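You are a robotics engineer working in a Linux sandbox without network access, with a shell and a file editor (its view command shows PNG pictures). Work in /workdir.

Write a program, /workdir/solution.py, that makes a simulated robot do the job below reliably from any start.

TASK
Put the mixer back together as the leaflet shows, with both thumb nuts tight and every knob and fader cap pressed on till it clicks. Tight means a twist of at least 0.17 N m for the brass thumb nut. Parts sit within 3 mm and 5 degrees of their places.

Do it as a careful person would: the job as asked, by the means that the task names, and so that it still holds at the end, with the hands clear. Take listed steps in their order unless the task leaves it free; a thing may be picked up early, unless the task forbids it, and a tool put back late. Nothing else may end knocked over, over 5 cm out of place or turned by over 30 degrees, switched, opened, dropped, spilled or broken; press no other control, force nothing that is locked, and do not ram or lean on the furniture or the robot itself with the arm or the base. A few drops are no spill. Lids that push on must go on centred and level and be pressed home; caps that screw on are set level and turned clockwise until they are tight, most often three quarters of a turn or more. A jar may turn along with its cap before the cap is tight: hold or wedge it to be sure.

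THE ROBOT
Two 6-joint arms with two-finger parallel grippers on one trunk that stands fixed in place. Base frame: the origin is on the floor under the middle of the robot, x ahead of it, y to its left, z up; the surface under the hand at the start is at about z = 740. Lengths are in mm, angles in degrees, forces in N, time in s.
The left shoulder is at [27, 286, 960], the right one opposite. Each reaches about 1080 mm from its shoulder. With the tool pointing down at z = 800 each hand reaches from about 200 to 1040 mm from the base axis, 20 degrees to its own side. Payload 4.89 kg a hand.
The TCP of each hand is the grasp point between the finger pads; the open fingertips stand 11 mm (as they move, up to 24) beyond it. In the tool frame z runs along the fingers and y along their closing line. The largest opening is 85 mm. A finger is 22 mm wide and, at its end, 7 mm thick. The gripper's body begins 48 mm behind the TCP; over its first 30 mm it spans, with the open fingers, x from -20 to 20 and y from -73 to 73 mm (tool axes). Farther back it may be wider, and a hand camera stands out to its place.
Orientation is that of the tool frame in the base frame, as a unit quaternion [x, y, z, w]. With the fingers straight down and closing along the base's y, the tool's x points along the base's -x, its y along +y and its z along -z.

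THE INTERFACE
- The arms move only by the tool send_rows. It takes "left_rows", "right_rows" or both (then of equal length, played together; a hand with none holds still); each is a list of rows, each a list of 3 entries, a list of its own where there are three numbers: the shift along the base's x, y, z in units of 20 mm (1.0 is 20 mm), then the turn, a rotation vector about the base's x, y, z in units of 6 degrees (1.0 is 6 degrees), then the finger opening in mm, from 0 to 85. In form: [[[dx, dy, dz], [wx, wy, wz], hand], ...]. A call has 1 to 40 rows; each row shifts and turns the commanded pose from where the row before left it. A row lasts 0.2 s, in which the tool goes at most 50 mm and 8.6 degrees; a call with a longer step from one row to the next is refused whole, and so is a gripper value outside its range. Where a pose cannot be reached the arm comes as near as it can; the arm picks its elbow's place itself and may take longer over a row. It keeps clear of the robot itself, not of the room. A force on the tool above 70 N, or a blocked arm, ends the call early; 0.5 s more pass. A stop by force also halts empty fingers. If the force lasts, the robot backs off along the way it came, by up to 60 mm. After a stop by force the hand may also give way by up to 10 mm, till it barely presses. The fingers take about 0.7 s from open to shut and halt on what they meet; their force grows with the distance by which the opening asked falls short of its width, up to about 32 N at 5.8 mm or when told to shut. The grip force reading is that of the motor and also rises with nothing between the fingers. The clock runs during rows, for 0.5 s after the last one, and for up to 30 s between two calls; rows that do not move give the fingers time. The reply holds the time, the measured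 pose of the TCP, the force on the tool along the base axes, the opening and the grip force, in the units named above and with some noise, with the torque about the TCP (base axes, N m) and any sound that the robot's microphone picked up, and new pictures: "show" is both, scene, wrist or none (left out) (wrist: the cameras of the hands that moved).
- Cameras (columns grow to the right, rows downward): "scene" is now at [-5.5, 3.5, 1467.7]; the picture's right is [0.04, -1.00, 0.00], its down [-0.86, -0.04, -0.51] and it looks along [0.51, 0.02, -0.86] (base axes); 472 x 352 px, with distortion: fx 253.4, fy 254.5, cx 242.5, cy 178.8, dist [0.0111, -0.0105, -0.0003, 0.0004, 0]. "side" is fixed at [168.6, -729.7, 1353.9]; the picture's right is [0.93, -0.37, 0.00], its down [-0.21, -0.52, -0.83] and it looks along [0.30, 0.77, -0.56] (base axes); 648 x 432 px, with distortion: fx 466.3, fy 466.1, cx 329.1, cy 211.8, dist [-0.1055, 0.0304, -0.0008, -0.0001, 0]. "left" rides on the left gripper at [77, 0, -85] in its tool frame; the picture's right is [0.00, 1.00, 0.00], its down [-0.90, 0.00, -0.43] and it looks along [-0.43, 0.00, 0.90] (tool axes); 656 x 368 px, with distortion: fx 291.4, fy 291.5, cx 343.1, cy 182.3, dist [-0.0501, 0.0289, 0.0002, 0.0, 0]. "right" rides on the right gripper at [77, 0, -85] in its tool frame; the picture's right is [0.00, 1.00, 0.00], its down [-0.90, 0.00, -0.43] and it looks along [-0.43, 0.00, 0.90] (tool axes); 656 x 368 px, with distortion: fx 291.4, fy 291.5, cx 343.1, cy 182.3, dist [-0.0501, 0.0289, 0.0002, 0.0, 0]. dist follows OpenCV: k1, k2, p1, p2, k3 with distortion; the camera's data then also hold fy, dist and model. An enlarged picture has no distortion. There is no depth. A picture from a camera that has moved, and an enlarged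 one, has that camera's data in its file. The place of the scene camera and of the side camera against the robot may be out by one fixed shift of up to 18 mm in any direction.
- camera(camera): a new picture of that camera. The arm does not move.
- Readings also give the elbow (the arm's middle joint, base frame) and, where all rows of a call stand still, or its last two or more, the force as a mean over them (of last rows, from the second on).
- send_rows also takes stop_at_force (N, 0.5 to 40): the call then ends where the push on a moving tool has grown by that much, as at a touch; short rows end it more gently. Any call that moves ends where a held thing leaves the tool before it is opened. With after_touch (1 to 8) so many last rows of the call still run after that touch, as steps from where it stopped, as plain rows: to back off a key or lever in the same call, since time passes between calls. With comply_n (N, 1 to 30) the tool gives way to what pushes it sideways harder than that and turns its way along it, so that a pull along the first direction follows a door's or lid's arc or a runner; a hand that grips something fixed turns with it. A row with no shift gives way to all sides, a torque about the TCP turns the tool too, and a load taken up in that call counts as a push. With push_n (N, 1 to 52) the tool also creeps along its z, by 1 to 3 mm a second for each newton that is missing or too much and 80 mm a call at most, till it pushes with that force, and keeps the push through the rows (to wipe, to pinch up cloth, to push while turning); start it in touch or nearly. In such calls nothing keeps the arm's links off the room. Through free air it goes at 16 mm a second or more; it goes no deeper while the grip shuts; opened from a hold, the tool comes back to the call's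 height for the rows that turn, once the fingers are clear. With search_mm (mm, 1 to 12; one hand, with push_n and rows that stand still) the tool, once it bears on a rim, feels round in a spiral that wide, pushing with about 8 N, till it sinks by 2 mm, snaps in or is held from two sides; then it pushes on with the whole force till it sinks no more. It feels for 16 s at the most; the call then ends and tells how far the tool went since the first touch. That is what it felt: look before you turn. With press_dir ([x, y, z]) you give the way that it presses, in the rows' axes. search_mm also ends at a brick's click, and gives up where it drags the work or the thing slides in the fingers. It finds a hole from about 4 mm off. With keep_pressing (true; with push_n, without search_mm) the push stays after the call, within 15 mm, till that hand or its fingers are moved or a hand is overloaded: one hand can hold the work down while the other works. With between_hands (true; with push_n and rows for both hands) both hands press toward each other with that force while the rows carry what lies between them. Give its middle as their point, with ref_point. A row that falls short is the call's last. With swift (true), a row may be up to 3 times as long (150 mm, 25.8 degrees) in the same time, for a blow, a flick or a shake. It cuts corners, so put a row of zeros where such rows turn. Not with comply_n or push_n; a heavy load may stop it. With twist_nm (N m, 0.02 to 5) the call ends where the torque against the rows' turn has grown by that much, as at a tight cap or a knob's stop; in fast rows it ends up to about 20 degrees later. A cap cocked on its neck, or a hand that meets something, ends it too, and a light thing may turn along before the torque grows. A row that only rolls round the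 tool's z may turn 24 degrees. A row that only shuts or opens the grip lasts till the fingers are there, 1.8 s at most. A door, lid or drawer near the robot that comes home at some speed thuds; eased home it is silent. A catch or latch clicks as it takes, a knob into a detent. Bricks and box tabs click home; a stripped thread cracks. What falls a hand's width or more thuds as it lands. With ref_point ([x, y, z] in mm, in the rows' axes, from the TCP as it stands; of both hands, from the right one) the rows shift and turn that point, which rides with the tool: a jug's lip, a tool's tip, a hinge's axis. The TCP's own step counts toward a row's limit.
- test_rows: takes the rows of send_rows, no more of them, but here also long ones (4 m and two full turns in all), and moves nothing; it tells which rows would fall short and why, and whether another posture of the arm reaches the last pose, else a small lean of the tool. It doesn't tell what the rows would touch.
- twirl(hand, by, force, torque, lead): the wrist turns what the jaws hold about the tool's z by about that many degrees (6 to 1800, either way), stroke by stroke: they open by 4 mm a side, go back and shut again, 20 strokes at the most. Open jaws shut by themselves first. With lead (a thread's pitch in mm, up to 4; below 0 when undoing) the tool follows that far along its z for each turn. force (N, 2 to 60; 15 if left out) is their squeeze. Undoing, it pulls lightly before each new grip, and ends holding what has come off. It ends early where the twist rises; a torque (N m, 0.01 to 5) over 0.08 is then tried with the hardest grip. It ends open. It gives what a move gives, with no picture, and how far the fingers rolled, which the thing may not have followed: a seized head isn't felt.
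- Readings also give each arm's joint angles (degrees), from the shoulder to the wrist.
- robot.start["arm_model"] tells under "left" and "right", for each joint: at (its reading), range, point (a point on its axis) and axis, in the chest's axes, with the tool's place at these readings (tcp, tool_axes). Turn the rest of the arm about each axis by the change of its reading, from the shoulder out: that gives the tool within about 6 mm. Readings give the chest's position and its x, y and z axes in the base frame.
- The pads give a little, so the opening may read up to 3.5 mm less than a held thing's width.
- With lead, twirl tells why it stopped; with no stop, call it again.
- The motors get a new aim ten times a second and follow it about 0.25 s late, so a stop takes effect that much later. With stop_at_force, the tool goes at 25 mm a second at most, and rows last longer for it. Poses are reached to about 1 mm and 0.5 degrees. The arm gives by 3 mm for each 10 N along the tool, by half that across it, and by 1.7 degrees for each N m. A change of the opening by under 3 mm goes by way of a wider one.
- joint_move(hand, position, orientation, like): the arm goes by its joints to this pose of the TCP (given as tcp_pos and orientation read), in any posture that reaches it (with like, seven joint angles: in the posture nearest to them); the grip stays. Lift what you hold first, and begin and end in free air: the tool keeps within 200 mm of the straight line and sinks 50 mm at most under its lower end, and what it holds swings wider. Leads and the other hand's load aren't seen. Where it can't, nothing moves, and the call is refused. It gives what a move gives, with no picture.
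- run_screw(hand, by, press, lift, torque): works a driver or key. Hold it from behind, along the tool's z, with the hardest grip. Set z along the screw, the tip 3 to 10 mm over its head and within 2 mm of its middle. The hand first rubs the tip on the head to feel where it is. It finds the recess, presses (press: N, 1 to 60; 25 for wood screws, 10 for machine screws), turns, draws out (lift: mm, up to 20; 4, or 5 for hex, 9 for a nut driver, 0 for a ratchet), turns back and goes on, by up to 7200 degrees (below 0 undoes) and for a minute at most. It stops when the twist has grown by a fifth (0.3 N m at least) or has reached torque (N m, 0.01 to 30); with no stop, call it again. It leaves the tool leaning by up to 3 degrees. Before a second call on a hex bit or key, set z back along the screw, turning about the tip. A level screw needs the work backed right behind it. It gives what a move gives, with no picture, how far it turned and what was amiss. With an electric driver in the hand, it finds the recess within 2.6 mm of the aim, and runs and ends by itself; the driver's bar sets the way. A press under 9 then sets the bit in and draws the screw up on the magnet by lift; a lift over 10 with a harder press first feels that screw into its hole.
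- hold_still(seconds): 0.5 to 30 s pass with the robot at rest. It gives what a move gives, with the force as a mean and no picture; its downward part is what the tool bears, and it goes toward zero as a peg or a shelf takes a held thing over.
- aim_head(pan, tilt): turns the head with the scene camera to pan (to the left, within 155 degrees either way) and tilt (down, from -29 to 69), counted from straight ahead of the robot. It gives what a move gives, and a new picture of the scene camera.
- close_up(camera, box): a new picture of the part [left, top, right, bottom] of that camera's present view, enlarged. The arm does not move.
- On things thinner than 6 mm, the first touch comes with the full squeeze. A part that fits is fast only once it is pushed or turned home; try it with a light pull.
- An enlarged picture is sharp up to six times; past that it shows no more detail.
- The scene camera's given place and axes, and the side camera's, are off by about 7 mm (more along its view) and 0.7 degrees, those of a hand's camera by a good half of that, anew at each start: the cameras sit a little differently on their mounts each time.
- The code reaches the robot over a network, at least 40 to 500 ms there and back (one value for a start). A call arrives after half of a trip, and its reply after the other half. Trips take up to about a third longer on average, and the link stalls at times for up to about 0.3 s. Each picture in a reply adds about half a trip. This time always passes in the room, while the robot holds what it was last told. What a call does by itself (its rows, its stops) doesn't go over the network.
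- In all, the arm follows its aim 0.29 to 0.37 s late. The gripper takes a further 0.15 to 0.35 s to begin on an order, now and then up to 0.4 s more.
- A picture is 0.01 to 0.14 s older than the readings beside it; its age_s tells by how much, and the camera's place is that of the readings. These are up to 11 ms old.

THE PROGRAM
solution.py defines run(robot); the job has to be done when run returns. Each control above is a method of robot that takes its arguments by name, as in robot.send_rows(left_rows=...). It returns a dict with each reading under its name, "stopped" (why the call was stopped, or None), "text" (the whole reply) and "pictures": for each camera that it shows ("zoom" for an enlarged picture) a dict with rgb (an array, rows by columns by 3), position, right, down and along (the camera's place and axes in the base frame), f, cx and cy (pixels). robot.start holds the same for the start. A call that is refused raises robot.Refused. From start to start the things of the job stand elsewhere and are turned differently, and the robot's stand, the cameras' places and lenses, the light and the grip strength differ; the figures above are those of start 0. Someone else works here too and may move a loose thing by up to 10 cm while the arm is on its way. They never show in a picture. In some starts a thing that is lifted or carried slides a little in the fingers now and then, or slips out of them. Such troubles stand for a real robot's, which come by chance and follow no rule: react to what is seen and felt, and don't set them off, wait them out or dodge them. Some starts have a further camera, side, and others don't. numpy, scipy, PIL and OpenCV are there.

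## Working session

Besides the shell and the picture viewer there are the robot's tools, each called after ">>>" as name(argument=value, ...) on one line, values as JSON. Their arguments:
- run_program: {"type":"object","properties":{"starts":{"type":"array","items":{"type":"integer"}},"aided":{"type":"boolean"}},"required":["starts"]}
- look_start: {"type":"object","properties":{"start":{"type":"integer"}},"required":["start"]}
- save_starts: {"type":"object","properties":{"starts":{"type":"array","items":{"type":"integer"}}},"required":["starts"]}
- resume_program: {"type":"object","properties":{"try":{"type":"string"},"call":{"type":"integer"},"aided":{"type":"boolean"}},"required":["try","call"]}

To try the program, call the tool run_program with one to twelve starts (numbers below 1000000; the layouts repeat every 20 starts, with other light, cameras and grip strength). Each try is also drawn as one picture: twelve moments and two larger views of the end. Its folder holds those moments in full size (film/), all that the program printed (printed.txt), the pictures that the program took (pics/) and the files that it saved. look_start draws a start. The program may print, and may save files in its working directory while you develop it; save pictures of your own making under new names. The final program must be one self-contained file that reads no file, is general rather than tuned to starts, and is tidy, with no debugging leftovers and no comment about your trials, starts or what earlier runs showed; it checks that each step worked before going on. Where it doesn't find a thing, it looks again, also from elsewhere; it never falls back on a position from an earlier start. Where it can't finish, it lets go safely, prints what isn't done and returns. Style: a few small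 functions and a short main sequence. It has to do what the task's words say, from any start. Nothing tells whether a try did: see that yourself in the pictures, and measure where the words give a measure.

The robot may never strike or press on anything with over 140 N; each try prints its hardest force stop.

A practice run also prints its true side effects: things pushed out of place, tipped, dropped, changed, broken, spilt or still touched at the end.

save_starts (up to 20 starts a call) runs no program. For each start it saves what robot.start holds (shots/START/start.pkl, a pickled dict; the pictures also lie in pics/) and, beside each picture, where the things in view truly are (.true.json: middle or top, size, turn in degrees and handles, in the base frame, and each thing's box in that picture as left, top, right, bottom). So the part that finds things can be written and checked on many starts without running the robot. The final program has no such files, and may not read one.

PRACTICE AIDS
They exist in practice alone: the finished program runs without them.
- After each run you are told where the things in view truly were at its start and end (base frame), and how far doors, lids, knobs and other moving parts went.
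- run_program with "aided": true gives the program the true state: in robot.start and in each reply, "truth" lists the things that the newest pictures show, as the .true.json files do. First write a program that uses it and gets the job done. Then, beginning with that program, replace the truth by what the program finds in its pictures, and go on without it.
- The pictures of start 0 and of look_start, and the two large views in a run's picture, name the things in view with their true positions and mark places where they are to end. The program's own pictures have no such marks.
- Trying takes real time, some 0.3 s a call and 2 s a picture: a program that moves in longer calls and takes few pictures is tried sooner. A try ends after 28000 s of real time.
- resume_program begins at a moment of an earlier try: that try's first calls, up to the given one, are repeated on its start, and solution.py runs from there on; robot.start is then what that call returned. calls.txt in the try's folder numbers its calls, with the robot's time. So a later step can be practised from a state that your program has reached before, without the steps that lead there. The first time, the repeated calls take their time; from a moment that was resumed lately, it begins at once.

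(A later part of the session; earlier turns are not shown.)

```bash
cd /workdir; cat -n dev/main.py | sed -n 1,450p
```

```text
     1	"""Puts the mixer back together: faceplate, two thumb nuts, twelve knobs, four fader caps.
     2	
     3	Poses are 4x4 matrices in the base frame (mm, degrees). The mixer's frame lies on top of
     4	the fitted faceplate, with y from the faders to the knobs. A small part's frame is at the
     5	middle of its foot, with y along a knob's pointer or a cap's long side.
     6	"""
     7	from collections import namedtuple
     8	from contextlib import suppress
     9	from itertools import product
    10	from operator import itemgetter
    11	
    12	import cv2
    13	import numpy as np
    14	from numpy.linalg import inv, norm
    15	from scipy.optimize import least_squares
    16	from scipy.spatial.transform import Rotation
    17	from scipy.special import expit
    18	
    19	# The mixer and its parts, in the mixer's frame.
    20	COLUMNS = (-57.0, -19.0, 19.0, 57.0)
    21	ROWS = {"red": 76.5, "blue": 43.5, "green": 10.5}
    22	FADERS = (("white", -65.0), ("orange", -72.7), ("orange", -59.2), ("white", -68.8))
    23	SEATS = ([("brass", 0.0, -110.5), ("brass", 0.0, 110.5)]
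    24	         + [(colour, x, y) for colour, y in ROWS.items() for x in COLUMNS]
    25	         + [(colour, x, y) for x, (colour, y) in zip(COLUMNS, FADERS)])
    26	HOLES = np.array([(x, y, 0.0) for _, x, y in SEATS[:14]])
    27	PADS = np.array([(-72.4 + 38.13 * i, -82.9 + 46.55 * j, 0.0) for j in range(5) for i in range(4)])
    28	CASE, BOARD_DEPTH, CASE_HEIGHT = (192, 260), 14.8, 47.0
    29	BRIDGE = (0.0, -23.5, 11.0)
    30	Kind = namedtuple("Kind", "name width length height stripe area")
    31	NUT = Kind("thumb nut", 25.0, 25.0, 14.0, 0.0, (400, 900))
    32	KNOB = Kind("knob", 17.0, 17.0, 18.0, 5.9, (170, 650))
    33	CAP = Kind("fader cap", 13.0, 24.0, 16.4, 11.0, (200, 850))
    34	KINDS = {"brass": NUT, "red": KNOB, "blue": KNOB, "green": KNOB, "orange": CAP, "white": CAP}
    35	HUES = {"brass": (46, 19, 0.36), "orange": (23, 12, 0.36),  # hue, its spread, least saturation
    36	        "red": (-2, 13, 0.24), "green": (130, 40, 0.22), "blue": (218, 25, 0.24)}
    37	POINTER_OFFSET = 3.9
    38	TIGHT, THREAD = 0.25, 2170.0
    39	
    40	# The bench and the robot.
    41	BENCH = 740.0
    42	TRAVEL = 107.0
    43	PAD = 15.0
    44	WRIST = (0.0, 0.0, -242.0)
    45	REACH = (275.0, 905.0)
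    46	STAY_SHUT = [[[0, 0, 0], [0, 0, 0], 0]]
    47	
    48	
    49	class Stuck(Exception):
    50	    """A step that did not work."""
    51	
    52	
    53	def check(condition, trouble):
    54	    if not condition:
    55	        raise Stuck(trouble)
    56	
    57	
    58	# ---------------------------------------------------------------- geometry
    59	
    60	def pose(xyz=(0, 0, 0), yaw=0.0, pitch=0.0, roll=0.0):
    61	    T = np.eye(4)
    62	    T[:3, :3] = Rotation.from_euler("ZYX", [yaw, pitch, roll], degrees=True).as_matrix()
    63	    T[:3, 3] = xyz
    64	    return T
    65	
    66	
    67	DOWN = pose(pitch=180)
    68	CAMERA = pose((77, 0, -85), pitch=-25.55) @ pose(yaw=90)
    69	
    70	
    71	def angles(T):
    72	    return Rotation.from_matrix(T[:3, :3]).as_euler("ZYX", degrees=True)
    73	
    74	
    75	def put(T, points):
    76	    points = np.asarray(points, float)
    77	    return points @ T[:3, :points.shape[-1]].T + T[:3, 3]
    78	
    79	
    80	def wrap(angle, period=360.0):
    81	    return (angle + period / 2) % period - period / 2
    82	
    83	
    84	def raised(T, dz):
    85	    return pose((0, 0, dz)) @ T
    86	
    87	
    88	def tool(xyz, yaw=0.0, lean=0.0):
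    89	    """Fingers down at xyz, or leaning away from the camera's side."""
    90	    return pose(xyz, yaw, -lean) @ DOWN
    91	
    92	
    93	def pinch(xyz, yaw=0.0, lean=0.0):
    94	    """The tool's pose with the ends of its pads round xyz."""
    95	    return tool(xyz, yaw, lean) @ pose((0, 0, -PAD))
    96	
    97	
    98	def corners(T, sx, sy, height=0.0):
    99	    return put(T, list(product((-sx / 2, sx / 2), (-sy / 2, sy / 2), (0, height))))
   100	
   101	
   102	# ---------------------------------------------------------------- pictures
   103	
   104	class View:
   105	    """A picture with its camera; fix corrects the camera's given pose."""
   106	
   107	    def __init__(self, picture, fix=np.eye(4)):
   108	        self.rgb, self.f = picture["rgb"], picture["f"]
   109	        self.centre = np.array([picture["cx"], picture["cy"]])
   110	        self.size = np.array(self.rgb.shape[1::-1])
   111	        self.dist = picture.get("dist", (0, 0))
   112	        self.given = pose(picture["position"])
   113	        axes = np.array([picture[axis] for axis in ("right", "down", "along")]).T
   114	        self.given[:3, :3] = Rotation.from_matrix(axes).as_matrix()
   115	        self.T = self.given @ fix
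   116	
   117	    def pixel(self, points, camera=None):
   118	        q = put(inv(self.T if camera is None else camera), points)
   119	        xy = q[..., :2] / np.maximum(q[..., 2:], 1e-3)
   120	        r2 = np.minimum((xy ** 2).sum(-1, keepdims=True), 2.0)
   121	        return xy * (1 + self.dist[0] * r2 + self.dist[1] * r2 ** 2) * self.f + self.centre
   122	
   123	    def flat(self, T, sx, sy, step, layer=None):
   124	        """The plane z = 0 of T as seen from above: its colours (or a layer), where it is seen, and coordinates."""
   125	        axes = [np.arange(-round(s / 2 / step), round(s / 2 / step) + 1) * step for s in (sx, sy)]
   126	        grid = np.stack(np.meshgrid(*axes), -1)
   127	        uv = self.pixel(put(T, grid)).astype(np.float32)
   128	        source = (self.rgb if layer is None else layer).astype(np.float32)
   129	        image = cv2.remap(source, uv, None, cv2.INTER_CUBIC, borderMode=cv2.BORDER_REPLICATE)
   130	        seen = ((uv > 0) & (uv < self.size - 1)).all(-1)
   131	        return np.maximum(image, 0), seen, grid
   132	
   133	    def balanced(self):
   134	        """The picture scaled so that its plain surfaces are grey, of brightness 1."""
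   135	        image = blur(self.rgb.astype(np.float32), 0.8)
   136	        plain = (np.ptp(image, axis=-1) < 0.35 * image.max(-1)) & (image.max(-1) > 35)
   137	        return image / (np.median(image[plain], axis=0) if plain.any() else 128)
   138	
   139	    def mask(self, colour, margin=0.0):
   140	        """Where the picture has that colour, by that margin."""
   141	        image = self.balanced()
   142	        hue, saturation, value = cv2.split(cv2.cvtColor(image, cv2.COLOR_RGB2HSV))
   143	        if colour == "white":
   144	            blue = image[..., 2]
   145	            around = morph(morph(blue, cv2.MORPH_CLOSE, 9), cv2.MORPH_OPEN, 55)
   146	            return (saturation < 0.17) & (blue > (1.3 + margin) * around)
   147	        middle, spread, least = HUES[colour]
   148	        glint = (value > 1.7) & (colour == "brass") & (margin > 0)
   149	        return glint | (abs(wrap(hue - middle)) < spread) & (saturation > least + margin) & (value > 0.12 + min(margin, 0))
   150	
   151	
   152	def blur(image, sigma):
   153	    return cv2.GaussianBlur(image, (0, 0), sigma)
   154	
   155	
   156	def morph(image, operation, width, height=None):
   157	    kernel = cv2.getStructuringElement(cv2.MORPH_RECT, (int(width) | 1, int(height or width) | 1))
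   158	    return cv2.morphologyEx(image.astype(np.float32), operation, kernel)
   159	
   160	
   161	def blobs(mask, grid, gap):
   162	    """Middle, area, sides and turn of each patch of a mask, bridging gaps of that size."""
   163	    step = grid[0, 1, 0] - grid[0, 0, 0]
   164	    mask = morph(morph(mask, cv2.MORPH_CLOSE, gap / step), cv2.MORPH_OPEN, gap / step)
   165	    for contour in cv2.findContours(mask.astype(np.uint8), cv2.RETR_EXTERNAL, cv2.CHAIN_APPROX_SIMPLE)[0]:
   166	        outline = (cv2.convexHull(contour) * step + grid[0, 0]).astype(np.float32)
   167	        moments, (_, sides, turn) = cv2.moments(outline), cv2.minAreaRect(outline)
   168	        if moments["m00"] > 0:
   169	            middle = np.array([moments["m10"], moments["m01"], 0]) / moments["m00"]
   170	            yield middle, moments["m00"], sorted(sides), turn + 90 * (sides[0] > sides[1])
   171	
   172	
   173	def board_score(image, step):
   174	    """High on the board's yellow pads, low on its blue ones."""
   175	    yellow = np.log(image[..., 0] + 15) - np.log(image[..., 2] + 15)
   176	    return blur(yellow, 1.5 / step) - blur(yellow, 3 / step)
   177	
   178	
   179	def plate_score(image, step):
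   180	    """High in the middle of the faceplate's holes."""
   181	    n = int(7 / step)
   182	    r = np.hypot(*np.mgrid[-n:n + 1, -n:n + 1]) * step - 4.6
   183	    ring = r * np.exp(-0.5 * (r / 0.8) ** 2)
   184	    ring = np.where(ring > 0, ring / ring[ring > 0].sum(), -ring / ring[ring < 0].sum())
   185	    red, green, _ = cv2.split(cv2.blur(image, (3 * n, 3 * n)))
   186	    return cv2.filter2D(np.log(image[..., :2].mean(-1) + 10), -1, ring.astype(np.float32)) * (red > 0.8 * green)
   187	
   188	
   189	Pattern = namedtuple("Pattern", "score marks against least")
   190	BOARD = Pattern(board_score, PADS, PADS + (0, 15.5, 0), 0.04)
   191	PLATE = Pattern(plate_score, HOLES, HOLES[2:] + (19, 16.5, 0), 0.1)
   192	
   193	
   194	def align(view, pattern, T, spread, turns):
   195	    """The pose, within spread of T and at one of the turns, at which the pattern shows best."""
   196	    image, seen, grid = view.flat(T, 2 * spread + 280, 2 * spread + 280, 1.0)
   197	    score = blur(np.clip(pattern.score(image, 1.0) * seen / pattern.least, -2, 2), 1.0)
   198	    best, n = (-np.inf, T), 2 * spread + 1
   199	    for turn in turns:
   200	        total = 0
   201	        for points, sign in ((pattern.marks, 1), (pattern.against, -0.5)):
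   202	            for x, y, _ in np.round(put(pose(yaw=turn), points) + 140).astype(int):
   203	                total = total + sign * score[y:y + n, x:x + n]
   204	        if total.max() > best[0]:
   205	            y, x = np.unravel_index(total.argmax(), total.shape)
   206	            best = total.max(), T @ pose((x - spread, y - spread, 0), turn)
   207	    return best[1]
   208	
   209	
   210	def marks(view, pattern, T):
   211	    """Pairs of a mark and its pixel, for the marks that show near their places."""
   212	    step, n, found = 0.3, 12, []
   213	    image, seen, grid = view.flat(T, 170, 250, step)
   214	    score = pattern.score(image, step) * morph(seen, cv2.MORPH_ERODE, 10 / step)
   215	    for mark in pattern.marks:
   216	        x, y = np.round((mark[:2] - grid[0, 0]) / step).astype(int) - n
   217	        patch = score[y:y + 2 * n + 1, x:x + 2 * n + 1]
   218	        i, j = np.unravel_index(patch.argmax(), patch.shape)
   219	        if 0 < min(i, j) and max(i, j) < 2 * n and patch[i, j] > pattern.least:
   220	            fine = [(a - c) / min(2 * (a - 2 * b + c), -1e-9) for a, b, c in (patch[i, j - 1:j + 2], patch[i - 1:i + 2, j])]
   221	            found.append(np.r_[mark, view.pixel(put(T, grid[y + i, x + j] + step * np.array(fine)))])
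   222	    return np.reshape(found, (-1, 5))
   223	
   224	
   225	def fit(sights, T, tilt=False, camera=False):
   226	    """The pose, and the camera's correction, that explain the marks; None if too few agree."""
   227	    def unpack(x):
   228	        return T @ pose(x[:3], *x[3:6]), pose(x[6:9], *x[9:])
   229	
   230	    def errors(x):
   231	        P, fix = unpack(x)
   232	        misses = [view.pixel(put(P, m[:, :3]), view.given @ fix if camera else None) - m[:, 3:] for view, m in sights]
   233	        return np.r_[np.concatenate(misses).ravel(), x * stiffness]
   234	
   235	    stiffness = np.r_[[0.005] * 4, [0.02 if tilt else 100] * 2, [0.05] * 3, [0.3] * 3]
   236	    result = least_squares(errors, np.zeros(12), loss="soft_l1", f_scale=0.5)
   237	    result = least_squares(errors, result.x, loss="cauchy", f_scale=0.5)
   238	    agreeing = (norm(result.fun[:-12].reshape(-1, 2), axis=1) < 2).sum()
   239	    return unpack(result.x) if agreeing >= 7 * len(sights) else (None, None)
   240	
   241	
   242	def locate(view, pattern, T, spread, turns):
   243	    """The pattern's pose in one picture, or None; the later rounds start from the right plane."""
   244	    T = align(view, pattern, T, spread, turns)
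   245	    for _ in range(3):
   246	        if T is not None:
   247	            T = fit([(view, marks(view, pattern, T))], T, tilt=True)[0]
   248	    return T
   249	
   250	
   251	def stripe_model(kind, points, x=0.0, y=0.0, turn=0.0):
   252	    """How much of each point the stripe of a part at that pose covers, and which points to judge it by."""
   253	    u, v, _ = np.moveaxis(put(inv(pose((x, y, 0), turn)), points), -1, 0)
   254	    along, across = (v - POINTER_OFFSET, u) if kind is KNOB else (u, v)
   255	    cover = expit((kind.stripe / 2 - abs(along)) / 0.15) * expit((0.6 - abs(across)) / 0.15)
   256	    return cover, (abs(across) < 1.7) & (abs(along) < kind.stripe / 2 + (1.1 if kind is KNOB else 0.6)) & (v < 5.9)
   257	
   258	
   259	def find_stripe(view, colour, T, spread, turns):
   260	    """The pose of a knob or cap near T, from the stripe on its top."""
   261	    kind, step, size = KINDS[colour], 0.2, 2 * spread + 20
   262	    top = T @ pose((0, 0, kind.height))
   263	    image, seen, grid = view.flat(top, size, size, step)
   264	    light = np.log(blur(image, 1) + 6)
   265	    shade = light.min(-1) - 0.7 * light[..., ("red", "green", "blue").index(colour)] if kind is KNOB else -light.max(-1)
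   266	    thin = morph(shade, cv2.MORPH_TOPHAT, 3 / step) * seen
   267	    own = view.flat(top, size, size, step, view.mask(colour, -0.12))[0] if kind is KNOB else seen
   268	    likely = cv2.blur(morph(own, cv2.MORPH_CLOSE, 2.5 / step), (45, 45)) ** 3 * (norm(grid, axis=-1) < spread)
   269	    local, best = np.stack(np.meshgrid(*[np.arange(-40, 41) * step] * 2), -1), (0.0, None)
   270	    for turn in turns:
   271	        cover, near = stripe_model(kind, local, turn=turn)
   272	        kernel = near * (cover - cover[near].mean())
   273	        score = cv2.filter2D(np.minimum(thin, 0.6), -1, (kernel / (kernel * cover).sum()).astype(np.float32)) * likely
   274	        if score.max() > best[0]:
   275	            best = score.max(), (*grid.reshape(-1, 2)[score.argmax()], turn)
   276	    if best[0] < (0.24 if colour == "white" else 0.1):
   277	        return None
   278	    near = stripe_model(kind, grid, *best[1])[1]
   279	    errors = lambda x: x[3] * stripe_model(kind, grid[near], *x[:3])[0] + x[4] - thin[near]
   280	    result = least_squares(errors, (*best[1], best[0], 0), x_scale=(1, 1, 20, 1, 1))
   281	    if np.std(result.fun) > 0.7 * np.std(thin[near]):
   282	        return None
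   283	    return T @ pose((*result.x[:2], 0), result.x[2])
   284	
   285	
   286	def find_patches(view, colour, T, size, step, margin=0.0):
   287	    """Poses on the plane of T where a patch has the colour and size of such a part."""
   288	    kind = KINDS[colour]
   289	    plane = T @ pose((0, 0, 15 if colour == "white" else 9.5))
   290	    mask, seen, grid = view.flat(plane, size, size, step, view.mask(colour, margin))
   291	    inside = morph(seen, cv2.MORPH_ERODE, kind.width / step)
   292	    for middle, area, (short, long), _ in blobs(seen & (mask > 0.5), grid, 3.0):
   293	        x, y = ((middle[:2] - grid[0, 0]) / step).astype(int)
   294	        if kind.area[0] < area < kind.area[1] and short > 0.8 * kind.width and long < 45 and inside[y, x]:
   295	            if kind is not NUT or area < 0.88 * short * long:
   296	                yield T @ pose(middle)
   297	
   298	
   299	def measure(view, colour, T, spread=5.0):
   300	    """The exact pose of a part that should be near T, or None."""
   301	    if KINDS[colour] is not NUT:
   302	        return find_stripe(view, colour, T, spread, range(-30, 31, 10))
   303	    return next((P for P in find_patches(view, colour, T, 70, 0.2) if norm((P - T)[:3, 3]) < spread), None)
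   304	
   305	
   306	def is_part(view, colour, T):
   307	    """Whether the top has the part's colour and, on a nut, its hole."""
   308	    kind = KINDS[colour]
   309	    top = T @ pose((0, 0, kind.height))
   310	    if kind is not NUT:
   311	        return view.flat(top, 9, 0.7 * kind.length, 0.5, view.mask(colour))[0].mean() > 0.6
   312	    image, _, grid = view.flat(top, 24, 24, 0.5)
   313	    shade, radius = blur(image.mean(-1), 2), norm(grid, axis=-1)
   314	    return shade[radius < 4].min() < 0.75 * np.percentile(shade[abs(radius - 7) < 1], 20)
   315	
   316	
   317	def find_parts(view, table):
   318	    """The colours and poses of the parts that stand on the table in a picture."""
   319	    for (colour, kind), margin in product(KINDS.items(), (0.17, 0.0)):
   320	        for T in find_patches(view, colour, table, 600, 0.75, margin):
   321	            if kind is not NUT:
   322	                T = find_stripe(view, colour, T, kind.length / 5, range(0, 360, 12))
   323	            if T is not None and is_part(view, colour, T):
   324	                yield colour, T
   325	
   326	
   327	def find_cards(view, table):
   328	    """Points where, going away from the robot, a long cream edge begins: the foot of a standing card."""
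   329	    image, seen, grid = view.flat(table, 600, 600, 2.0, view.balanced())
   330	    red, blue = (blur(np.log(image[..., i] + 0.08), 0.8) for i in (0, 2))
   331	    cream = morph(3 * red - 2 * blue, cv2.MORPH_DILATE, 3, 1)
   332	    begins = (cream - np.roll(cream, 5, axis=1) > 0.17) & (np.roll(red - blue, -2, axis=1) > 0.04)
   333	    edge = morph(begins * morph(seen, cv2.MORPH_ERODE, 15, 1), cv2.MORPH_OPEN, 1, 19)
   334	    return put(table, grid[::3, ::2][edge[::3, ::2] > 0])
   335	
   336	
   337	# ---------------------------------------------------------------- the hands
   338	
   339	class Hand:
   340	    """One arm with its gripper and camera, and the mixer's pose as that arm measures it."""
   341	
   342	    def __init__(self, robot, side):
   343	        start = robot.start
   344	        self.robot, self.side = robot, side
   345	        self.shoulder = np.add(start["chest position"], start["arm_model"][side]["point"][0])
   346	        self.lens = View(start["pictures"][side])
   347	        self.fix, self.mixer, self.opening, self.held = np.eye(4), None, 85.0, None
   348	        self.read(start)
   349	
   350	    def read(self, reply):
   351	        self.T = pose(reply[self.side + "_tcp_pos"])
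   352	        self.T[:3, :3] = Rotation.from_quat(reply[self.side + "_orientation"]).as_matrix()
   353	        self.width = reply[self.side + "_gripper_width"]
   354	        if self.width < 6 or self.opening > 0:
   355	            self.held = None
   356	        return reply
   357	
   358	    @property
   359	    def table(self):
   360	        return self.mixer[2, 3] - CASE_HEIGHT
   361	
   362	    def send(self, rows, **options):
   363	        return self.read(self.robot.send_rows(**{self.side + "_rows": rows}, **options))
   364	
   365	    def move(self, *goals, step=45.0, **options):
   366	        """Goes through the poses in straight lines; only a move that feels for a touch may be stopped."""
   367	        states = [np.r_[T[:3, 3], angles(T @ DOWN)] for T in (self.T, *goals)]
   368	        path = [states[0]]
   369	        for a, b in zip(states, states[1:]):
   370	            n = int(max(norm((b - a)[:3]) / step, abs(b - a)[3:].sum() / 8.4)) + 1
   371	            path.extend(np.linspace(a, b, n + 1)[1:])
   372	        path = np.array(path)
   373	        turns = Rotation.from_euler("ZYX", path[:, 3:], degrees=True)
   374	        turns = (turns[1:] * turns[:-1].inv()).as_rotvec(degrees=True) / 6
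   375	        rows = [[d.tolist(), w.tolist(), self.opening] for d, w in zip(np.diff(path[:, :3], axis=0) / 20, turns)]
   376	        for i in range(0, len(rows), 40):
   377	            reply = self.send(rows[i:i + 40], **options)
   378	            if reply["stopped"]:
   379	                check(options, reply["stopped"])
   380	                break
   381	        return reply
   382	
   383	    def grip(self, opening):
   384	        self.opening = float(opening)
   385	        return self.send([[[0, 0, 0], [0, 0, 0], self.opening]])
   386	
   387	    def let_go(self, opening):
   388	        """Lowers what the hand holds till it stands, and opens."""
   389	        if self.held is not None:
   390	            drop = (self.T @ self.held)[2, 3] - self.table + 3
   391	            self.move(raised(self.T, -drop), step=3, stop_at_force=4)
   392	        self.grip(opening)
   393	
   394	    def settle(self, goal):
   395	        for _ in range(4):
   396	            self.move(goal)
   397	            if norm((self.T - goal)[:2, 3]) < 0.6:
   398	                break
   399	
   400	    def travel(self, goal, step=45.0):
   401	        """Up, across and to the goal, staying in front of the cards except to reach in or out."""
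   402	        height, limit = self.table + TRAVEL, self.mixer[0, 3] + 110
   403	        up, over = (raised(T, max(0, height - T[2, 3])) for T in (self.T, goal))
   404	        out, back = (pose((min(0, limit - T[0, 3]), 0, 0)) @ T for T in (up, over))
   405	        near = norm((up - over)[:2, 3]) < 30 and norm((up - over)[:3, :3]) < 0.5
   406	        return self.move(up, *(() if near else (out, back)), over, step=step)
   407	
   408	    def park(self):
   409	        aside = self.shoulder + (360, np.copysign(180, self.shoulder[1]), 160)
   410	        if norm(self.T[:3, 3] - aside) > 20:
   411	            if self.mixer is not None:
   412	                self.travel(tool((min(self.T[0, 3], self.mixer[0, 3]), self.T[1, 3], max(self.T[2, 3], 950))))
   413	            self.move(tool(aside))
   414	
   415	    def reaches(self, T):
   416	        wrist = put(T, WRIST) - self.shoulder
   417	        other = wrist + (0, 2 * self.shoulder[1], 0)
   418	        yaw = np.degrees(np.arctan2(-T[0, 1], T[1, 1]))
   419	        return (norm(wrist) < REACH[1] and min(norm(wrist[:2]), norm(other[:2]) - 100) > REACH[0]
   420	                and abs(yaw) <= 120 and abs(yaw - np.degrees(np.arctan2(wrist[1], wrist[0]))) < 145)
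   421	
   422	    def viewpoint(self, target, distance, yaw=0.0, lean=0.0):
   423	        """The reachable pose most like the one asked for, from which the camera sees the target."""
   424	        options = product(range(-90, 91, 15), range(-35, 46, 5))
   425	        for y, l in sorted(options, key=lambda o: abs(o[0] - yaw) + 3 * abs(o[1] - lean)):
   426	            T = tool((0, 0, 0), y, l)
   427	            T[:3, 3] = target - put(T @ CAMERA, np.array([0, -0.12, 1]) * distance)
   428	            if self.reaches(T):
   429	                return T
   430	        return None
   431	
   432	    def look(self, points):
   433	        """An enlarged picture of what lies between the points."""
   434	        uv = self.lens.pixel(points, self.T @ CAMERA @ self.fix)
   435	        box = np.r_[np.clip(uv.min(0), 0, self.lens.size - 20), np.clip(uv.max(0), 20, self.lens.size)]
   436	        return View(self.robot.close_up(camera=self.side, box=box.astype(int).tolist())["pictures"]["zoom"], self.fix)
   437	
   438	    def look_from(self, T, size, distance, yaw=0.0, lean=0.0):
   439	        """A picture of the area of that size round T, or None if the arm cannot get it."""
   440	        place = self.viewpoint(T[:3, 3], distance, yaw, lean)
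   441	        if place is None:
   442	            return None
   443	        self.opening = 85.0
   444	        self.travel(place)
   445	        self.grip(85)
   446	        return self.look(corners(T, *size))
   447	
   448	    def inspect(self, colour, T, spread=5.0):
   449	        """The exact pose of a small part that should be near T, close under the hand."""
   450	        found = measure(self.look(corners(T, 30 + 2 * spread, 30 + 2 * spread, 18)), colour, T, spread)
```

```bash
cd /workdir; cat -n dev/main.py | sed -n 450,900p
```

```text
   450	        found = measure(self.look(corners(T, 30 + 2 * spread, 30 + 2 * spread, 18)), colour, T, spread)
   451	        check(found is not None, "the %s %s is not where it should be" % (colour, KINDS[colour].name))
   452	        return found
   453	
   454	
   455	# ---------------------------------------------------------------- the mixer and its faceplate
   456	
   457	def spot_mixer(robot):
   458	    """The mixer's rough pose, give or take half a turn, from the head camera."""
   459	    plane = pose((700, 0, BENCH + CASE_HEIGHT - BOARD_DEPTH))
   460	    for pan, tilt in ((None, None), (0, 50), (30, 50), (-30, 50), (0, 35)):
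   461	        reply = robot.camera(camera="scene") if pan is None else robot.aim_head(pan=pan, tilt=tilt)
   462	        view = View(reply["pictures"]["scene"])
   463	        green, seen, grid = view.flat(plane, 1100, 1400, 2.0, view.mask("green"))
   464	        for middle, area, (short, long), turn in blobs(seen & (green > 0.5), grid, 18):
   465	            if 130 < short < 200 and 190 < long < 280 and area > 0.8 * short * long:
   466	                return plane @ pose(middle + (0, 0, BOARD_DEPTH), turn)
   467	    raise Stuck("the mixer is not in sight")
   468	
   469	
   470	def measure_mixer(hand, mixer):
   471	    """Measures the mixer's pose, and how the hand's camera sits, on the pads of the open board."""
   472	    hand.mixer, sights = mixer, []
   473	    board = raised(mixer, -BOARD_DEPTH)
   474	    for yaw, lean, distance in ((0, 15, 330), (75, 5, 260), (0, -25, 280), (-75, 5, 260), (30, 25, 260), (-30, -10, 260)):
   475	        view = hand.look_from(board, (170, 220) if sights else (230, 290), distance, yaw, lean)
   476	        turns = (0,) if sights else np.r_[-9:10:1.5, 171:190:1.5]
   477	        found = locate(view, BOARD, board, 16 if sights else 45, turns) if view else None
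   478	        if found is not None:
   479	            board = pose((*found[:2, 3], board[2, 3]), angles(found)[0])
   480	            sights.append((view, marks(view, BOARD, found)))
   481	        if len(sights) >= 4:
   482	            fitted, fix = fit(sights, board, camera=True)
   483	            if fitted is not None:
   484	                hand.mixer, hand.fix = raised(fitted, BOARD_DEPTH), fix
   485	                return
   486	    raise Stuck("the mixer's board could not be measured")
   487	
   488	
   489	def reaches_seats(hand):
   490	    return all(hand.reaches(tool(put(hand.mixer, (x, y, TRAVEL - CASE_HEIGHT)))) for _, x, y in SEATS)
   491	
   492	
   493	def pull_closer(hand):
   494	    """Slides the mixer a little toward the robot by its near stud."""
   495	    stud = min(put(hand.mixer, HOLES[:2]), key=lambda p: p[0]) + (0, 0, 7)
   496	    hand.opening = 25.0
   497	    hand.travel(pinch(stud))
   498	    hand.move(pinch(stud), stop_at_force=10)
   499	    hand.grip(0)
   500	    shift = pose((-44, 0, 0))
   501	    hand.move(shift @ hand.T, step=4)
   502	    hand.grip(25)
   503	    measure_mixer(hand, shift @ hand.mixer)
   504	
   505	
   506	def find_plate(hand):
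   507	    """Looks for the loose faceplate round the mixer, leaning against it and on it."""
   508	    slopes = [(0, 0), *product((30, 15, 45, 60), (-18, 18, 0))]
   509	    for offset in ((0, 230), (0, 60), (0, 330), (100, 200), (-120, 200), (-100, 0), (0, -200)):
   510	        area = pose((*(hand.mixer[:2, 3] + offset), hand.table + 3))
   511	        view = hand.look_from(area, (360, 400), 420)
   512	        for height, slope in slopes if view else ():
   513	            T = locate(view, PLATE, area @ pose((0, 0, height), roll=slope), 130, np.arange(0, 360, 2.0))
   514	            for plate in () if T is None else (T, T @ pose((0, 2 * ROWS["blue"], 0), 180)):
   515	                if len(marks(view, PLATE, plate)) == len(HOLES):
   516	                    return plate
   517	    raise Stuck("the faceplate is not in sight")
   518	
   519	
   520	def see_plate(hand, plate):
   521	    """The exact pose of the faceplate, which should be near the one given."""
   522	    plate = locate(hand.look(corners(plate, 150, 235)), PLATE, plate, 16, range(-12, 13, 2))
   523	    check(plate is not None, "the faceplate is not where it should be")
   524	    return plate
   525	
   526	
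   527	def take_plate(hand):
   528	    """Grips the faceplate by its meter bridge."""
   529	    plate = find_plate(hand)
   530	    turn = min((0, 180), key=lambda t: max(abs(wrap(angles(T)[0] + t)) for T in (plate, hand.mixer)))
   531	    grasp = pinch(BRIDGE, turn)
   532	    hand.opening = 40.0
   533	    hand.travel(raised(plate @ grasp, 50))
   534	    plate = see_plate(hand, plate)
   535	    hand.move(raised(plate @ grasp, 25))
   536	    hand.move(plate @ grasp, stop_at_force=10)
   537	    hand.grip(0)
   538	    check(12 < hand.width < 20, "the fingers missed the meter bridge")
   539	    hand.held = inv(grasp)
   540	
   541	
   542	def carry_plate(hand, goal):
   543	    """Lifts the held faceplate, turns it clear of the cards and brings it over the goal."""
   544	    start, height = hand.T @ hand.held, hand.mixer[2, 3] + 40
   545	    turning = (hand.mixer[0, 3] - 60, hand.mixer[1, 3], height)
   546	    route = (raised(start, max(45, height - start[2, 3])), pose(turning, angles(start)[0]),
   547	             pose(turning, angles(goal)[0]), raised(goal, height - goal[2, 3]))
   548	    hand.move(*(T @ inv(hand.held) for T in route), step=20)
   549	
   550	
   551	def lay_plate(hand):
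   552	    """Lowers the held faceplate over the shafts and studs and lets it go."""
   553	    hand.held = inv(hand.T) @ see_plate(hand, hand.T @ hand.held)
   554	    above, flat = (raised(hand.mixer, dz) @ inv(hand.held) for dz in (17, -1.5))
   555	    hand.settle(above)
   556	    for force in (5, 10):
   557	        if hand.T[2, 3] > flat[2, 3] + 3.5:
   558	            hand.move(flat, step=3, stop_at_force=force)
   559	    check(hand.T[2, 3] < flat[2, 3] + 3.5, "the faceplate rests on the shafts")
   560	    hand.grip(40)
   561	    hand.travel(hand.T)
   562	    check(norm((see_plate(hand, hand.mixer) - hand.mixer)[:3, 3]) < 3, "the faceplate lies askew")
   563	
   564	
   565	def fit_plate(bench):
   566	    """Puts the faceplate on; after a mishap it lays the plate back, measures anew and begins again."""
   567	    hand, origin = bench.left, None
   568	    for _ in range(6):
   569	        try:
   570	            take_plate(bench.use(hand))
   571	            origin = hand.T @ hand.held if origin is None else origin
   572	            carry_plate(hand, hand.mixer)
   573	            return lay_plate(hand)
   574	        except Stuck as trouble:
   575	            print("The faceplate:", trouble)
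   576	        if hand.held is not None:
   577	            carry_plate(hand, origin)
   578	            hand.let_go(40)
   579	            for other in (bench.right, hand):
   580	                measure_mixer(bench.use(other), other.mixer)
   581	        hand.grip(40)
   582	    raise Stuck("the faceplate does not go on")
   583	
   584	
   585	# ---------------------------------------------------------------- the small parts
   586	
   587	class Part:
   588	    def __init__(self, colour, T):
   589	        self.colour, self.kind, self.T = colour, KINDS[colour], T
   590	
   591	
   592	class Bench:
   593	    """What is known to lie round the mixer, and which hand is at work."""
   594	
   595	    def __init__(self, robot):
   596	        self.left, self.right = Hand(robot, "left"), Hand(robot, "right")
   597	        self.parts, self.fitted, self.spots, self.cards = [], [], [], np.zeros((0, 3))
   598	
   599	    def use(self, hand):
   600	        (self.left if hand is self.right else self.right).park()
   601	        return hand
   602	
   603	    def scan(self, xy, yaw=0.0, lean=-15.0):
   604	        """Looks at one stretch of the bench and notes the parts and cards on it."""
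   605	        table = pose((*xy, self.right.table))
   606	        hand = self.right if self.right.viewpoint(table[:3, 3], 400, yaw, lean) is not None else self.left
   607	        view = self.use(hand).look_from(table @ pose(yaw=yaw), (240, 400), 400, yaw, lean)
   608	        if view is None:
   609	            return
   610	        rim = CASE_HEIGHT / (view.T[2, 3] - hand.table)
   611	        hidden = lambda p: self.on_mixer(p + rim * (view.T[:3, 3] - p), 12)
   612	        feet = [p for p in find_cards(view, table) if p[0] > hand.mixer[0, 3] + 130 and not hidden(p)]
   613	        self.cards = np.vstack([self.cards, *feet])
   614	        for colour, T in find_parts(view, table):
   615	            if not self.on_mixer(T[:3, 3], 5):
   616	                self.parts = [p for p in self.parts if norm((p.T - T)[:2, 3]) > 14] + [Part(colour, T)]
   617	        self.parts = [p for p in self.parts if not self.on_card(p.T[:3, 3])]
   618	
   619	    def survey(self, yaw, lean):
   620	        for offset in ((-170, 20), (-170, -290), (20, -290), (200, -290), (200, 20), (20, 250)):
   621	            self.scan(self.right.mixer[:2, 3] + offset, yaw, lean)
   622	        places = np.array([p.T[:3, 3] for p in self.parts]).reshape(-1, 3)
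   623	        self.spots.extend((a + b) / 2 for i, a in enumerate(places) for b in places[i:])
   624	
   625	    def find(self, colour):
   626	        """The nearest loose parts of that colour; where none is known, it searches the bench from several sides."""
   627	        for yaw, lean in ((0, -15), (60, 5), (-60, 5)):
   628	            if not any(part.colour == colour for part in self.parts):
   629	                self.survey(yaw, lean)
   630	        parts = [part for part in self.parts if part.colour == colour]
   631	        check(parts, "no loose %s %s is in sight" % (colour, KINDS[colour].name))
   632	        wanted = sum(seat[0] == colour for seat in SEATS) - sum(part.colour == colour for part in self.fitted)
   633	        return sorted(parts, key=lambda part: abs(part.T[1, 3] - self.right.mixer[1, 3]))[:wanted]
   634	
   635	    def on_mixer(self, point, margin):
   636	        return (abs(put(inv(self.right.mixer), point)[:2]) < np.array(CASE) / 2 + margin).all()
   637	
   638	    def on_card(self, point):
   639	        return ((abs(self.cards[:, 1] - point[1]) < 8) & (self.cards[:, 0] < point[0] + 4)).any()
   640	
   641	    def obstacles(self, without=None):
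   642	        """Balls (x, y, z, radius) that stand for the case, the cards and the parts."""
   643	        rim = [(x, y) for x in np.linspace(-96, 96, 17) for y in np.linspace(-130, 130, 21) if abs(x) > 95 or abs(y) > 129]
   644	        case = [(x, y, z) for x, y in rim for z in (0, -25)] + [(x, y, 20) for x in (-31, -15, 0, 15, 31) for y in (-31, -16)]
   645	        cards = [self.cards + (0.55 * h, 0, h) for h in range(0, 261, 20)]
   646	        points = np.vstack([put(self.right.mixer, case), *cards])
   647	        balls = [np.r_[put(p.T, (0, 0, 10)), p.kind.length / 2] for p in self.parts + self.fitted if p is not without]
   648	        return np.vstack([np.c_[points, np.zeros(len(points))], *balls])
   649	
   650	
   651	def room(T, opening, obstacles):
   652	    """How well the gripper at T clears the obstacles: 0 with room to spare, less the tighter it is."""
   653	    near = obstacles[norm(obstacles[:, :2] - T[:2, 3], axis=1) < 190]
   654	    points = put(inv(T), near[:, :3])[:, None]
   655	    middles = np.array([(0, 0, 7), (0, 0, -29), (0, 0, -120), (65, 0, -90)])
   656	    halves = np.array([(11, opening / 2 + 8, 17), (18, opening / 2 + 26, 19), (40, 60, 72), (42, 45, 30)])
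   657	    beyond = abs(points - middles) - halves
   658	    gaps = norm(np.maximum(beyond, 0), axis=-1) + np.minimum(beyond.max(-1), 0) - near[:, 3:]
   659	    return min(0.0, gaps.min(initial=np.inf) - 8)
   660	
   661	
   662	Grasp = namedtuple("Grasp", "hand part local width goal")
   663	
   664	
   665	def grasps(hand, part, leans):
   666	    """The ways to hold a part, as the tool's pose in the part's frame and the width held."""
   667	    turns = range(0, 360, 90 if part.kind is CAP else 6)
   668	    for turn, lean in product(turns, leans):
   669	        local = pinch((0, 0, 13 + 6 * np.sin(np.radians(abs(lean)))), turn, lean)
   670	        T = part.T @ local
   671	        off_cards = put(T, WRIST)[0] < max(T[0, 3] + 5, hand.mixer[0, 3] + 350)
   672	        if off_cards and hand.reaches(T) and hand.reaches(raised(T, 80)):
   673	            yield local, part.kind.width if turn % 180 else part.kind.length
   674	
   675	
   676	def plan(bench, parts, seat, failures):
   677	    """The best way to bring one of the parts to its seat, or else to a spot with more room; failures vary it."""
   678	    direct, staged, chance = [], [], np.random.default_rng(failures)
   679	    for hand, part in product((bench.right, bench.left), parts):
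   680	        obstacles, goal = bench.obstacles(part), hand.mixer @ seat
   681	        for local, width in grasps(hand, part, (0, -20, 20, -35, 35)):
   682	            start, lean = part.T @ local, 1 - abs(local[2, 2])
   683	            space = room(start, width + 12, obstacles)
   684	            score = space + start[1, 1] - 20 * lean - 3 * (hand is bench.left) + failures * chance.random()
   685	            staged.append((score, Grasp(hand, part, local, width, None)))
   686	            for turn in {NUT: (angles(inv(goal) @ tool((0, 0, 0)) @ inv(local))[0],), KNOB: (0,), CAP: (0, 180)}[part.kind]:
   687	                end = goal @ pose(yaw=turn) @ local
   688	                if lean < 0.01 and space > -8 and hand.reaches(raised(end, 35)):
   689	                    bonus = end[1, 1] + 0.3 * room(end, width + 6, obstacles) + 2 * (width == part.kind.width)
   690	                    direct.append((score + bonus, Grasp(hand, part, local, width, goal @ pose(yaw=turn))))
   691	    check(staged, "no hand reaches the %s %s" % (parts[0].colour, parts[0].kind.name))
   692	    return max(direct or staged, key=itemgetter(0))[1]
   693	
   694	
   695	def free_spot(bench, grasp, seat):
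   696	    """A roomy place on the bench for the held part, from which a hand can take it to its seat."""
   697	    obstacles = bench.obstacles(grasp.part)
   698	    fitters = [hand for hand in (bench.right, bench.left) if hand.reaches(tool(put(hand.mixer @ seat, (0, 0, 60))))]
   699	    best = (-np.inf, grasp.part.T)
   700	    for spot in bench.spots:
   701	        T = pose((*spot[:2], grasp.hand.table), angles(grasp.part.T)[0])
   702	        usable = all(grasp.hand.reaches(raised(T @ grasp.local, dz)) for dz in (0, 80)) and not bench.on_mixer(spot, 30)
   703	        if usable and any(hand.reaches(tool(spot + (0, 0, TRAVEL))) for hand in fitters):
   704	            space = min(60, (norm(obstacles[:, :2] - spot[:2], axis=1) - obstacles[:, 3]).min())
   705	            score = space + 5 * room(T @ grasp.local, grasp.width + 12, obstacles) - 0.02 * norm((T - grasp.part.T)[:2, 3])
   706	            best = max(best, (score, T), key=itemgetter(0))
   707	    return best[1]
   708	
   709	
   710	def take(grasp):
   711	    """Looks at the part once more and picks it up."""
   712	    hand, part = grasp.hand, grasp.part
   713	    hand.opening = grasp.width + 12
   714	    hand.travel(part.T @ grasp.local)
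   715	    part.T = hand.inspect(part.colour, raised(part.T, hand.table - part.T[2, 3]), 7.0)
   716	    around = part.T @ grasp.local
   717	    for goal in (raised(around, 25), around):
   718	        check(not hand.move(goal, step=5, stop_at_force=8)["stopped"], "the fingers met something on their way down")
   719	    hand.grip(0)
   720	    check(abs(hand.width - grasp.width) < 3, "the fingers did not close on the part")
   721	    hand.held = inv(hand.T) @ part.T
   722	    hand.held[1, 3] = 0
   723	
   724	
   725	def put_aside(bench, grasp, seat):
   726	    """Stands the held part on a free spot."""
   727	    hand, part = grasp.hand, grasp.part
   728	    part.T = free_spot(bench, grasp, seat)
   729	    above = raised(part.T, 15) @ inv(hand.held)
   730	    hand.travel(above, step=20)
   731	    hand.move(above, step=20)
   732	    hand.let_go(grasp.width + 12)
   733	    bench.parts.append(part)
   734	
   735	
   736	def set_on_stud(hand, goal):
   737	    """Lowers the held nut till the thread takes it."""
   738	    home = goal @ inv(hand.held)
   739	    hand.move(home, step=2, stop_at_force=4)
   740	    if hand.T[2, 3] > home[2, 3] + 9:
   741	        hand.send(STAY_SHUT, push_n=8, search_mm=4)
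   742	    check(hand.T[2, 3] < home[2, 3] + 9, "the nut does not find its stud")
   743	
   744	
   745	def tighten(hand, goal):
   746	    """Turns the nut down its thread till it is tight."""
   747	    height, turned = (goal @ inv(hand.held))[2, 3] + 2.5, 0.0
   748	    for _ in range(6):
   749	        reply = hand.read(hand.robot.twirl(hand=hand.side, by=1800, force=15, torque=TIGHT, lead=1.0))
   750	        hand.opening, turned = hand.width, turned + reply["fingers rolled"]
   751	        if "torque asked for" in str(reply["stopped"]):
   752	            return check(turned > 0.6 * THREAD, "the nut jams on its thread")
   753	        hand.move(raised(hand.T, height - hand.T[2, 3]), step=3, stop_at_force=5)
   754	    raise Stuck("the nut does not get tight")
   755	
   756	
   757	def press_on(hand, goal):
   758	    """Presses the held knob or cap onto its shaft or lever till it clicks."""
   759	    home = goal @ inv(hand.held)
   760	    heard = str(hand.move(raised(home, -1), step=2, stop_at_force=10).get("heard"))
   761	    if "snap" not in heard and hand.T[2, 3] > home[2, 3] + 5:
   762	        heard += str(hand.send(STAY_SHUT, push_n=15, search_mm=4).get("heard"))
   763	    if "snap" not in heard and hand.T[2, 3] < home[2, 3] + 5:
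   764	        heard += str(hand.move(raised(hand.T, -10), step=2, stop_at_force=25).get("heard"))
   765	    check("snap" in heard, "the part does not click on")
   766	
   767	
   768	def mount(grasp, slack):
   769	    """Brings the held part over its seat and, unless it has slid by more than the slack, sets it on."""
   770	    hand, goal = grasp.hand, grasp.goal
   771	    hand.travel(goal @ inv(hand.held), step=20)
   772	    expected = hand.T @ hand.held
   773	    T = hand.inspect(grasp.part.colour, expected)
   774	    check(norm((T - expected)[:3, 3]) < slack, "the part has slid in the fingers")
   775	    hand.held = inv(hand.T) @ T
   776	    hand.settle(raised(goal, 16) @ inv(hand.held))
   777	    (set_on_stud if grasp.part.kind is NUT else press_on)(hand, goal)
   778	
   779	
   780	def confirm(grasp):
   781	    """Checks that the part sits in its place, and turns a knob that points askew."""
   782	    hand, goal = grasp.hand, grasp.goal
   783	    for _ in range(4):
   784	        hand.travel(goal @ grasp.local)
   785	        T = hand.inspect(grasp.part.colour, goal)
   786	        check(norm((T - goal)[:3, 3]) < 3, "the part sits beside its place")
   787	        askew = angles(inv(goal) @ T)[0]
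   788	        if abs(askew) < 2.5 or grasp.part.kind is not KNOB:
   789	            break
   790	        hand.settle(raised(T @ grasp.local, 20))
   791	        hand.move(raised(T @ grasp.local, 2), step=5, stop_at_force=8)
   792	        hand.grip(0)
   793	        hand.move(hand.T @ pose(yaw=angles(inv(goal) @ hand.inspect(grasp.part.colour, goal))[0]))
   794	        hand.grip(grasp.width + 7)
   795	    check(abs(askew) < 5, "the part points askew")
   796	
   797	
   798	def fit_part(bench, colour, seat):
   799	    """Fetches a part of that colour and fastens it; after a mishap it stands the part down or looks for it."""
   800	    failures = 0
   801	    for _ in range(10):
   802	        grasp = plan(bench, bench.find(colour), seat, failures)
   803	        hand = bench.use(grasp.hand)
   804	        bench.parts.remove(grasp.part)
   805	        try:
   806	            take(grasp)
   807	            if grasp.goal is not None:
   808	                mount(grasp, 2.5 + failures)
   809	                break
   810	        except Stuck as trouble:
   811	            print("The %s %s: %s" % (colour, grasp.part.kind.name, trouble))
   812	            failures += 1
   813	        if hand.held is not None:
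   814	            put_aside(bench, grasp, seat)
   815	        else:
   816	            hand.grip(grasp.width + 12)
   817	            bench.scan(hand.T[:2, 3])
   818	    else:
   819	        raise Stuck("it does not go on")
   820	    bench.fitted.append(Part(colour, grasp.goal))
   821	    if grasp.part.kind is NUT:
   822	        tighten(hand, grasp.goal)
   823	    hand.grip(grasp.width + 7)
   824	    confirm(grasp)
   825	
   826	
   827	# ---------------------------------------------------------------- the job
   828	
   829	def assemble(bench, undone):
   830	    left, right = bench.left, bench.right
   831	    left.park()
   832	    right.park()
   833	    measure_mixer(left, spot_mixer(left.robot))
   834	    if not reaches_seats(left):
   835	        pull_closer(left)
   836	    measure_mixer(bench.use(right), left.mixer)
   837	    fit_plate(bench)
   838	    del undone["faceplate"]
   839	    for colour, x, y in SEATS:
   840	        try:
   841	            fit_part(bench, colour, pose((x, y, 0)))
   842	            del undone[x, y]
   843	        except Stuck as trouble:
   844	            print("Gave up on the %s: %s" % (undone[x, y], trouble))
   845	
   846	
   847	def run(robot):
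   848	    bench, undone = Bench(robot), {"faceplate": "faceplate"}
   849	    undone.update({(x, y): "%s %s at (%g, %g)" % (colour, KINDS[colour].name, x, y) for colour, x, y in SEATS})
   850	    try:
   851	        assemble(bench, undone)
   852	    except (Stuck, robot.Refused) as trouble:
   853	        print("Stopped:", trouble)
   854	    for hand in (bench.left, bench.right):
   855	        with suppress(Stuck, robot.Refused):
   856	            hand.let_go(min(hand.width + 8, 85))
   857	            hand.park()
   858	    print("Not done: " + "; ".join(undone.values()) if undone else "The mixer is together.")
```

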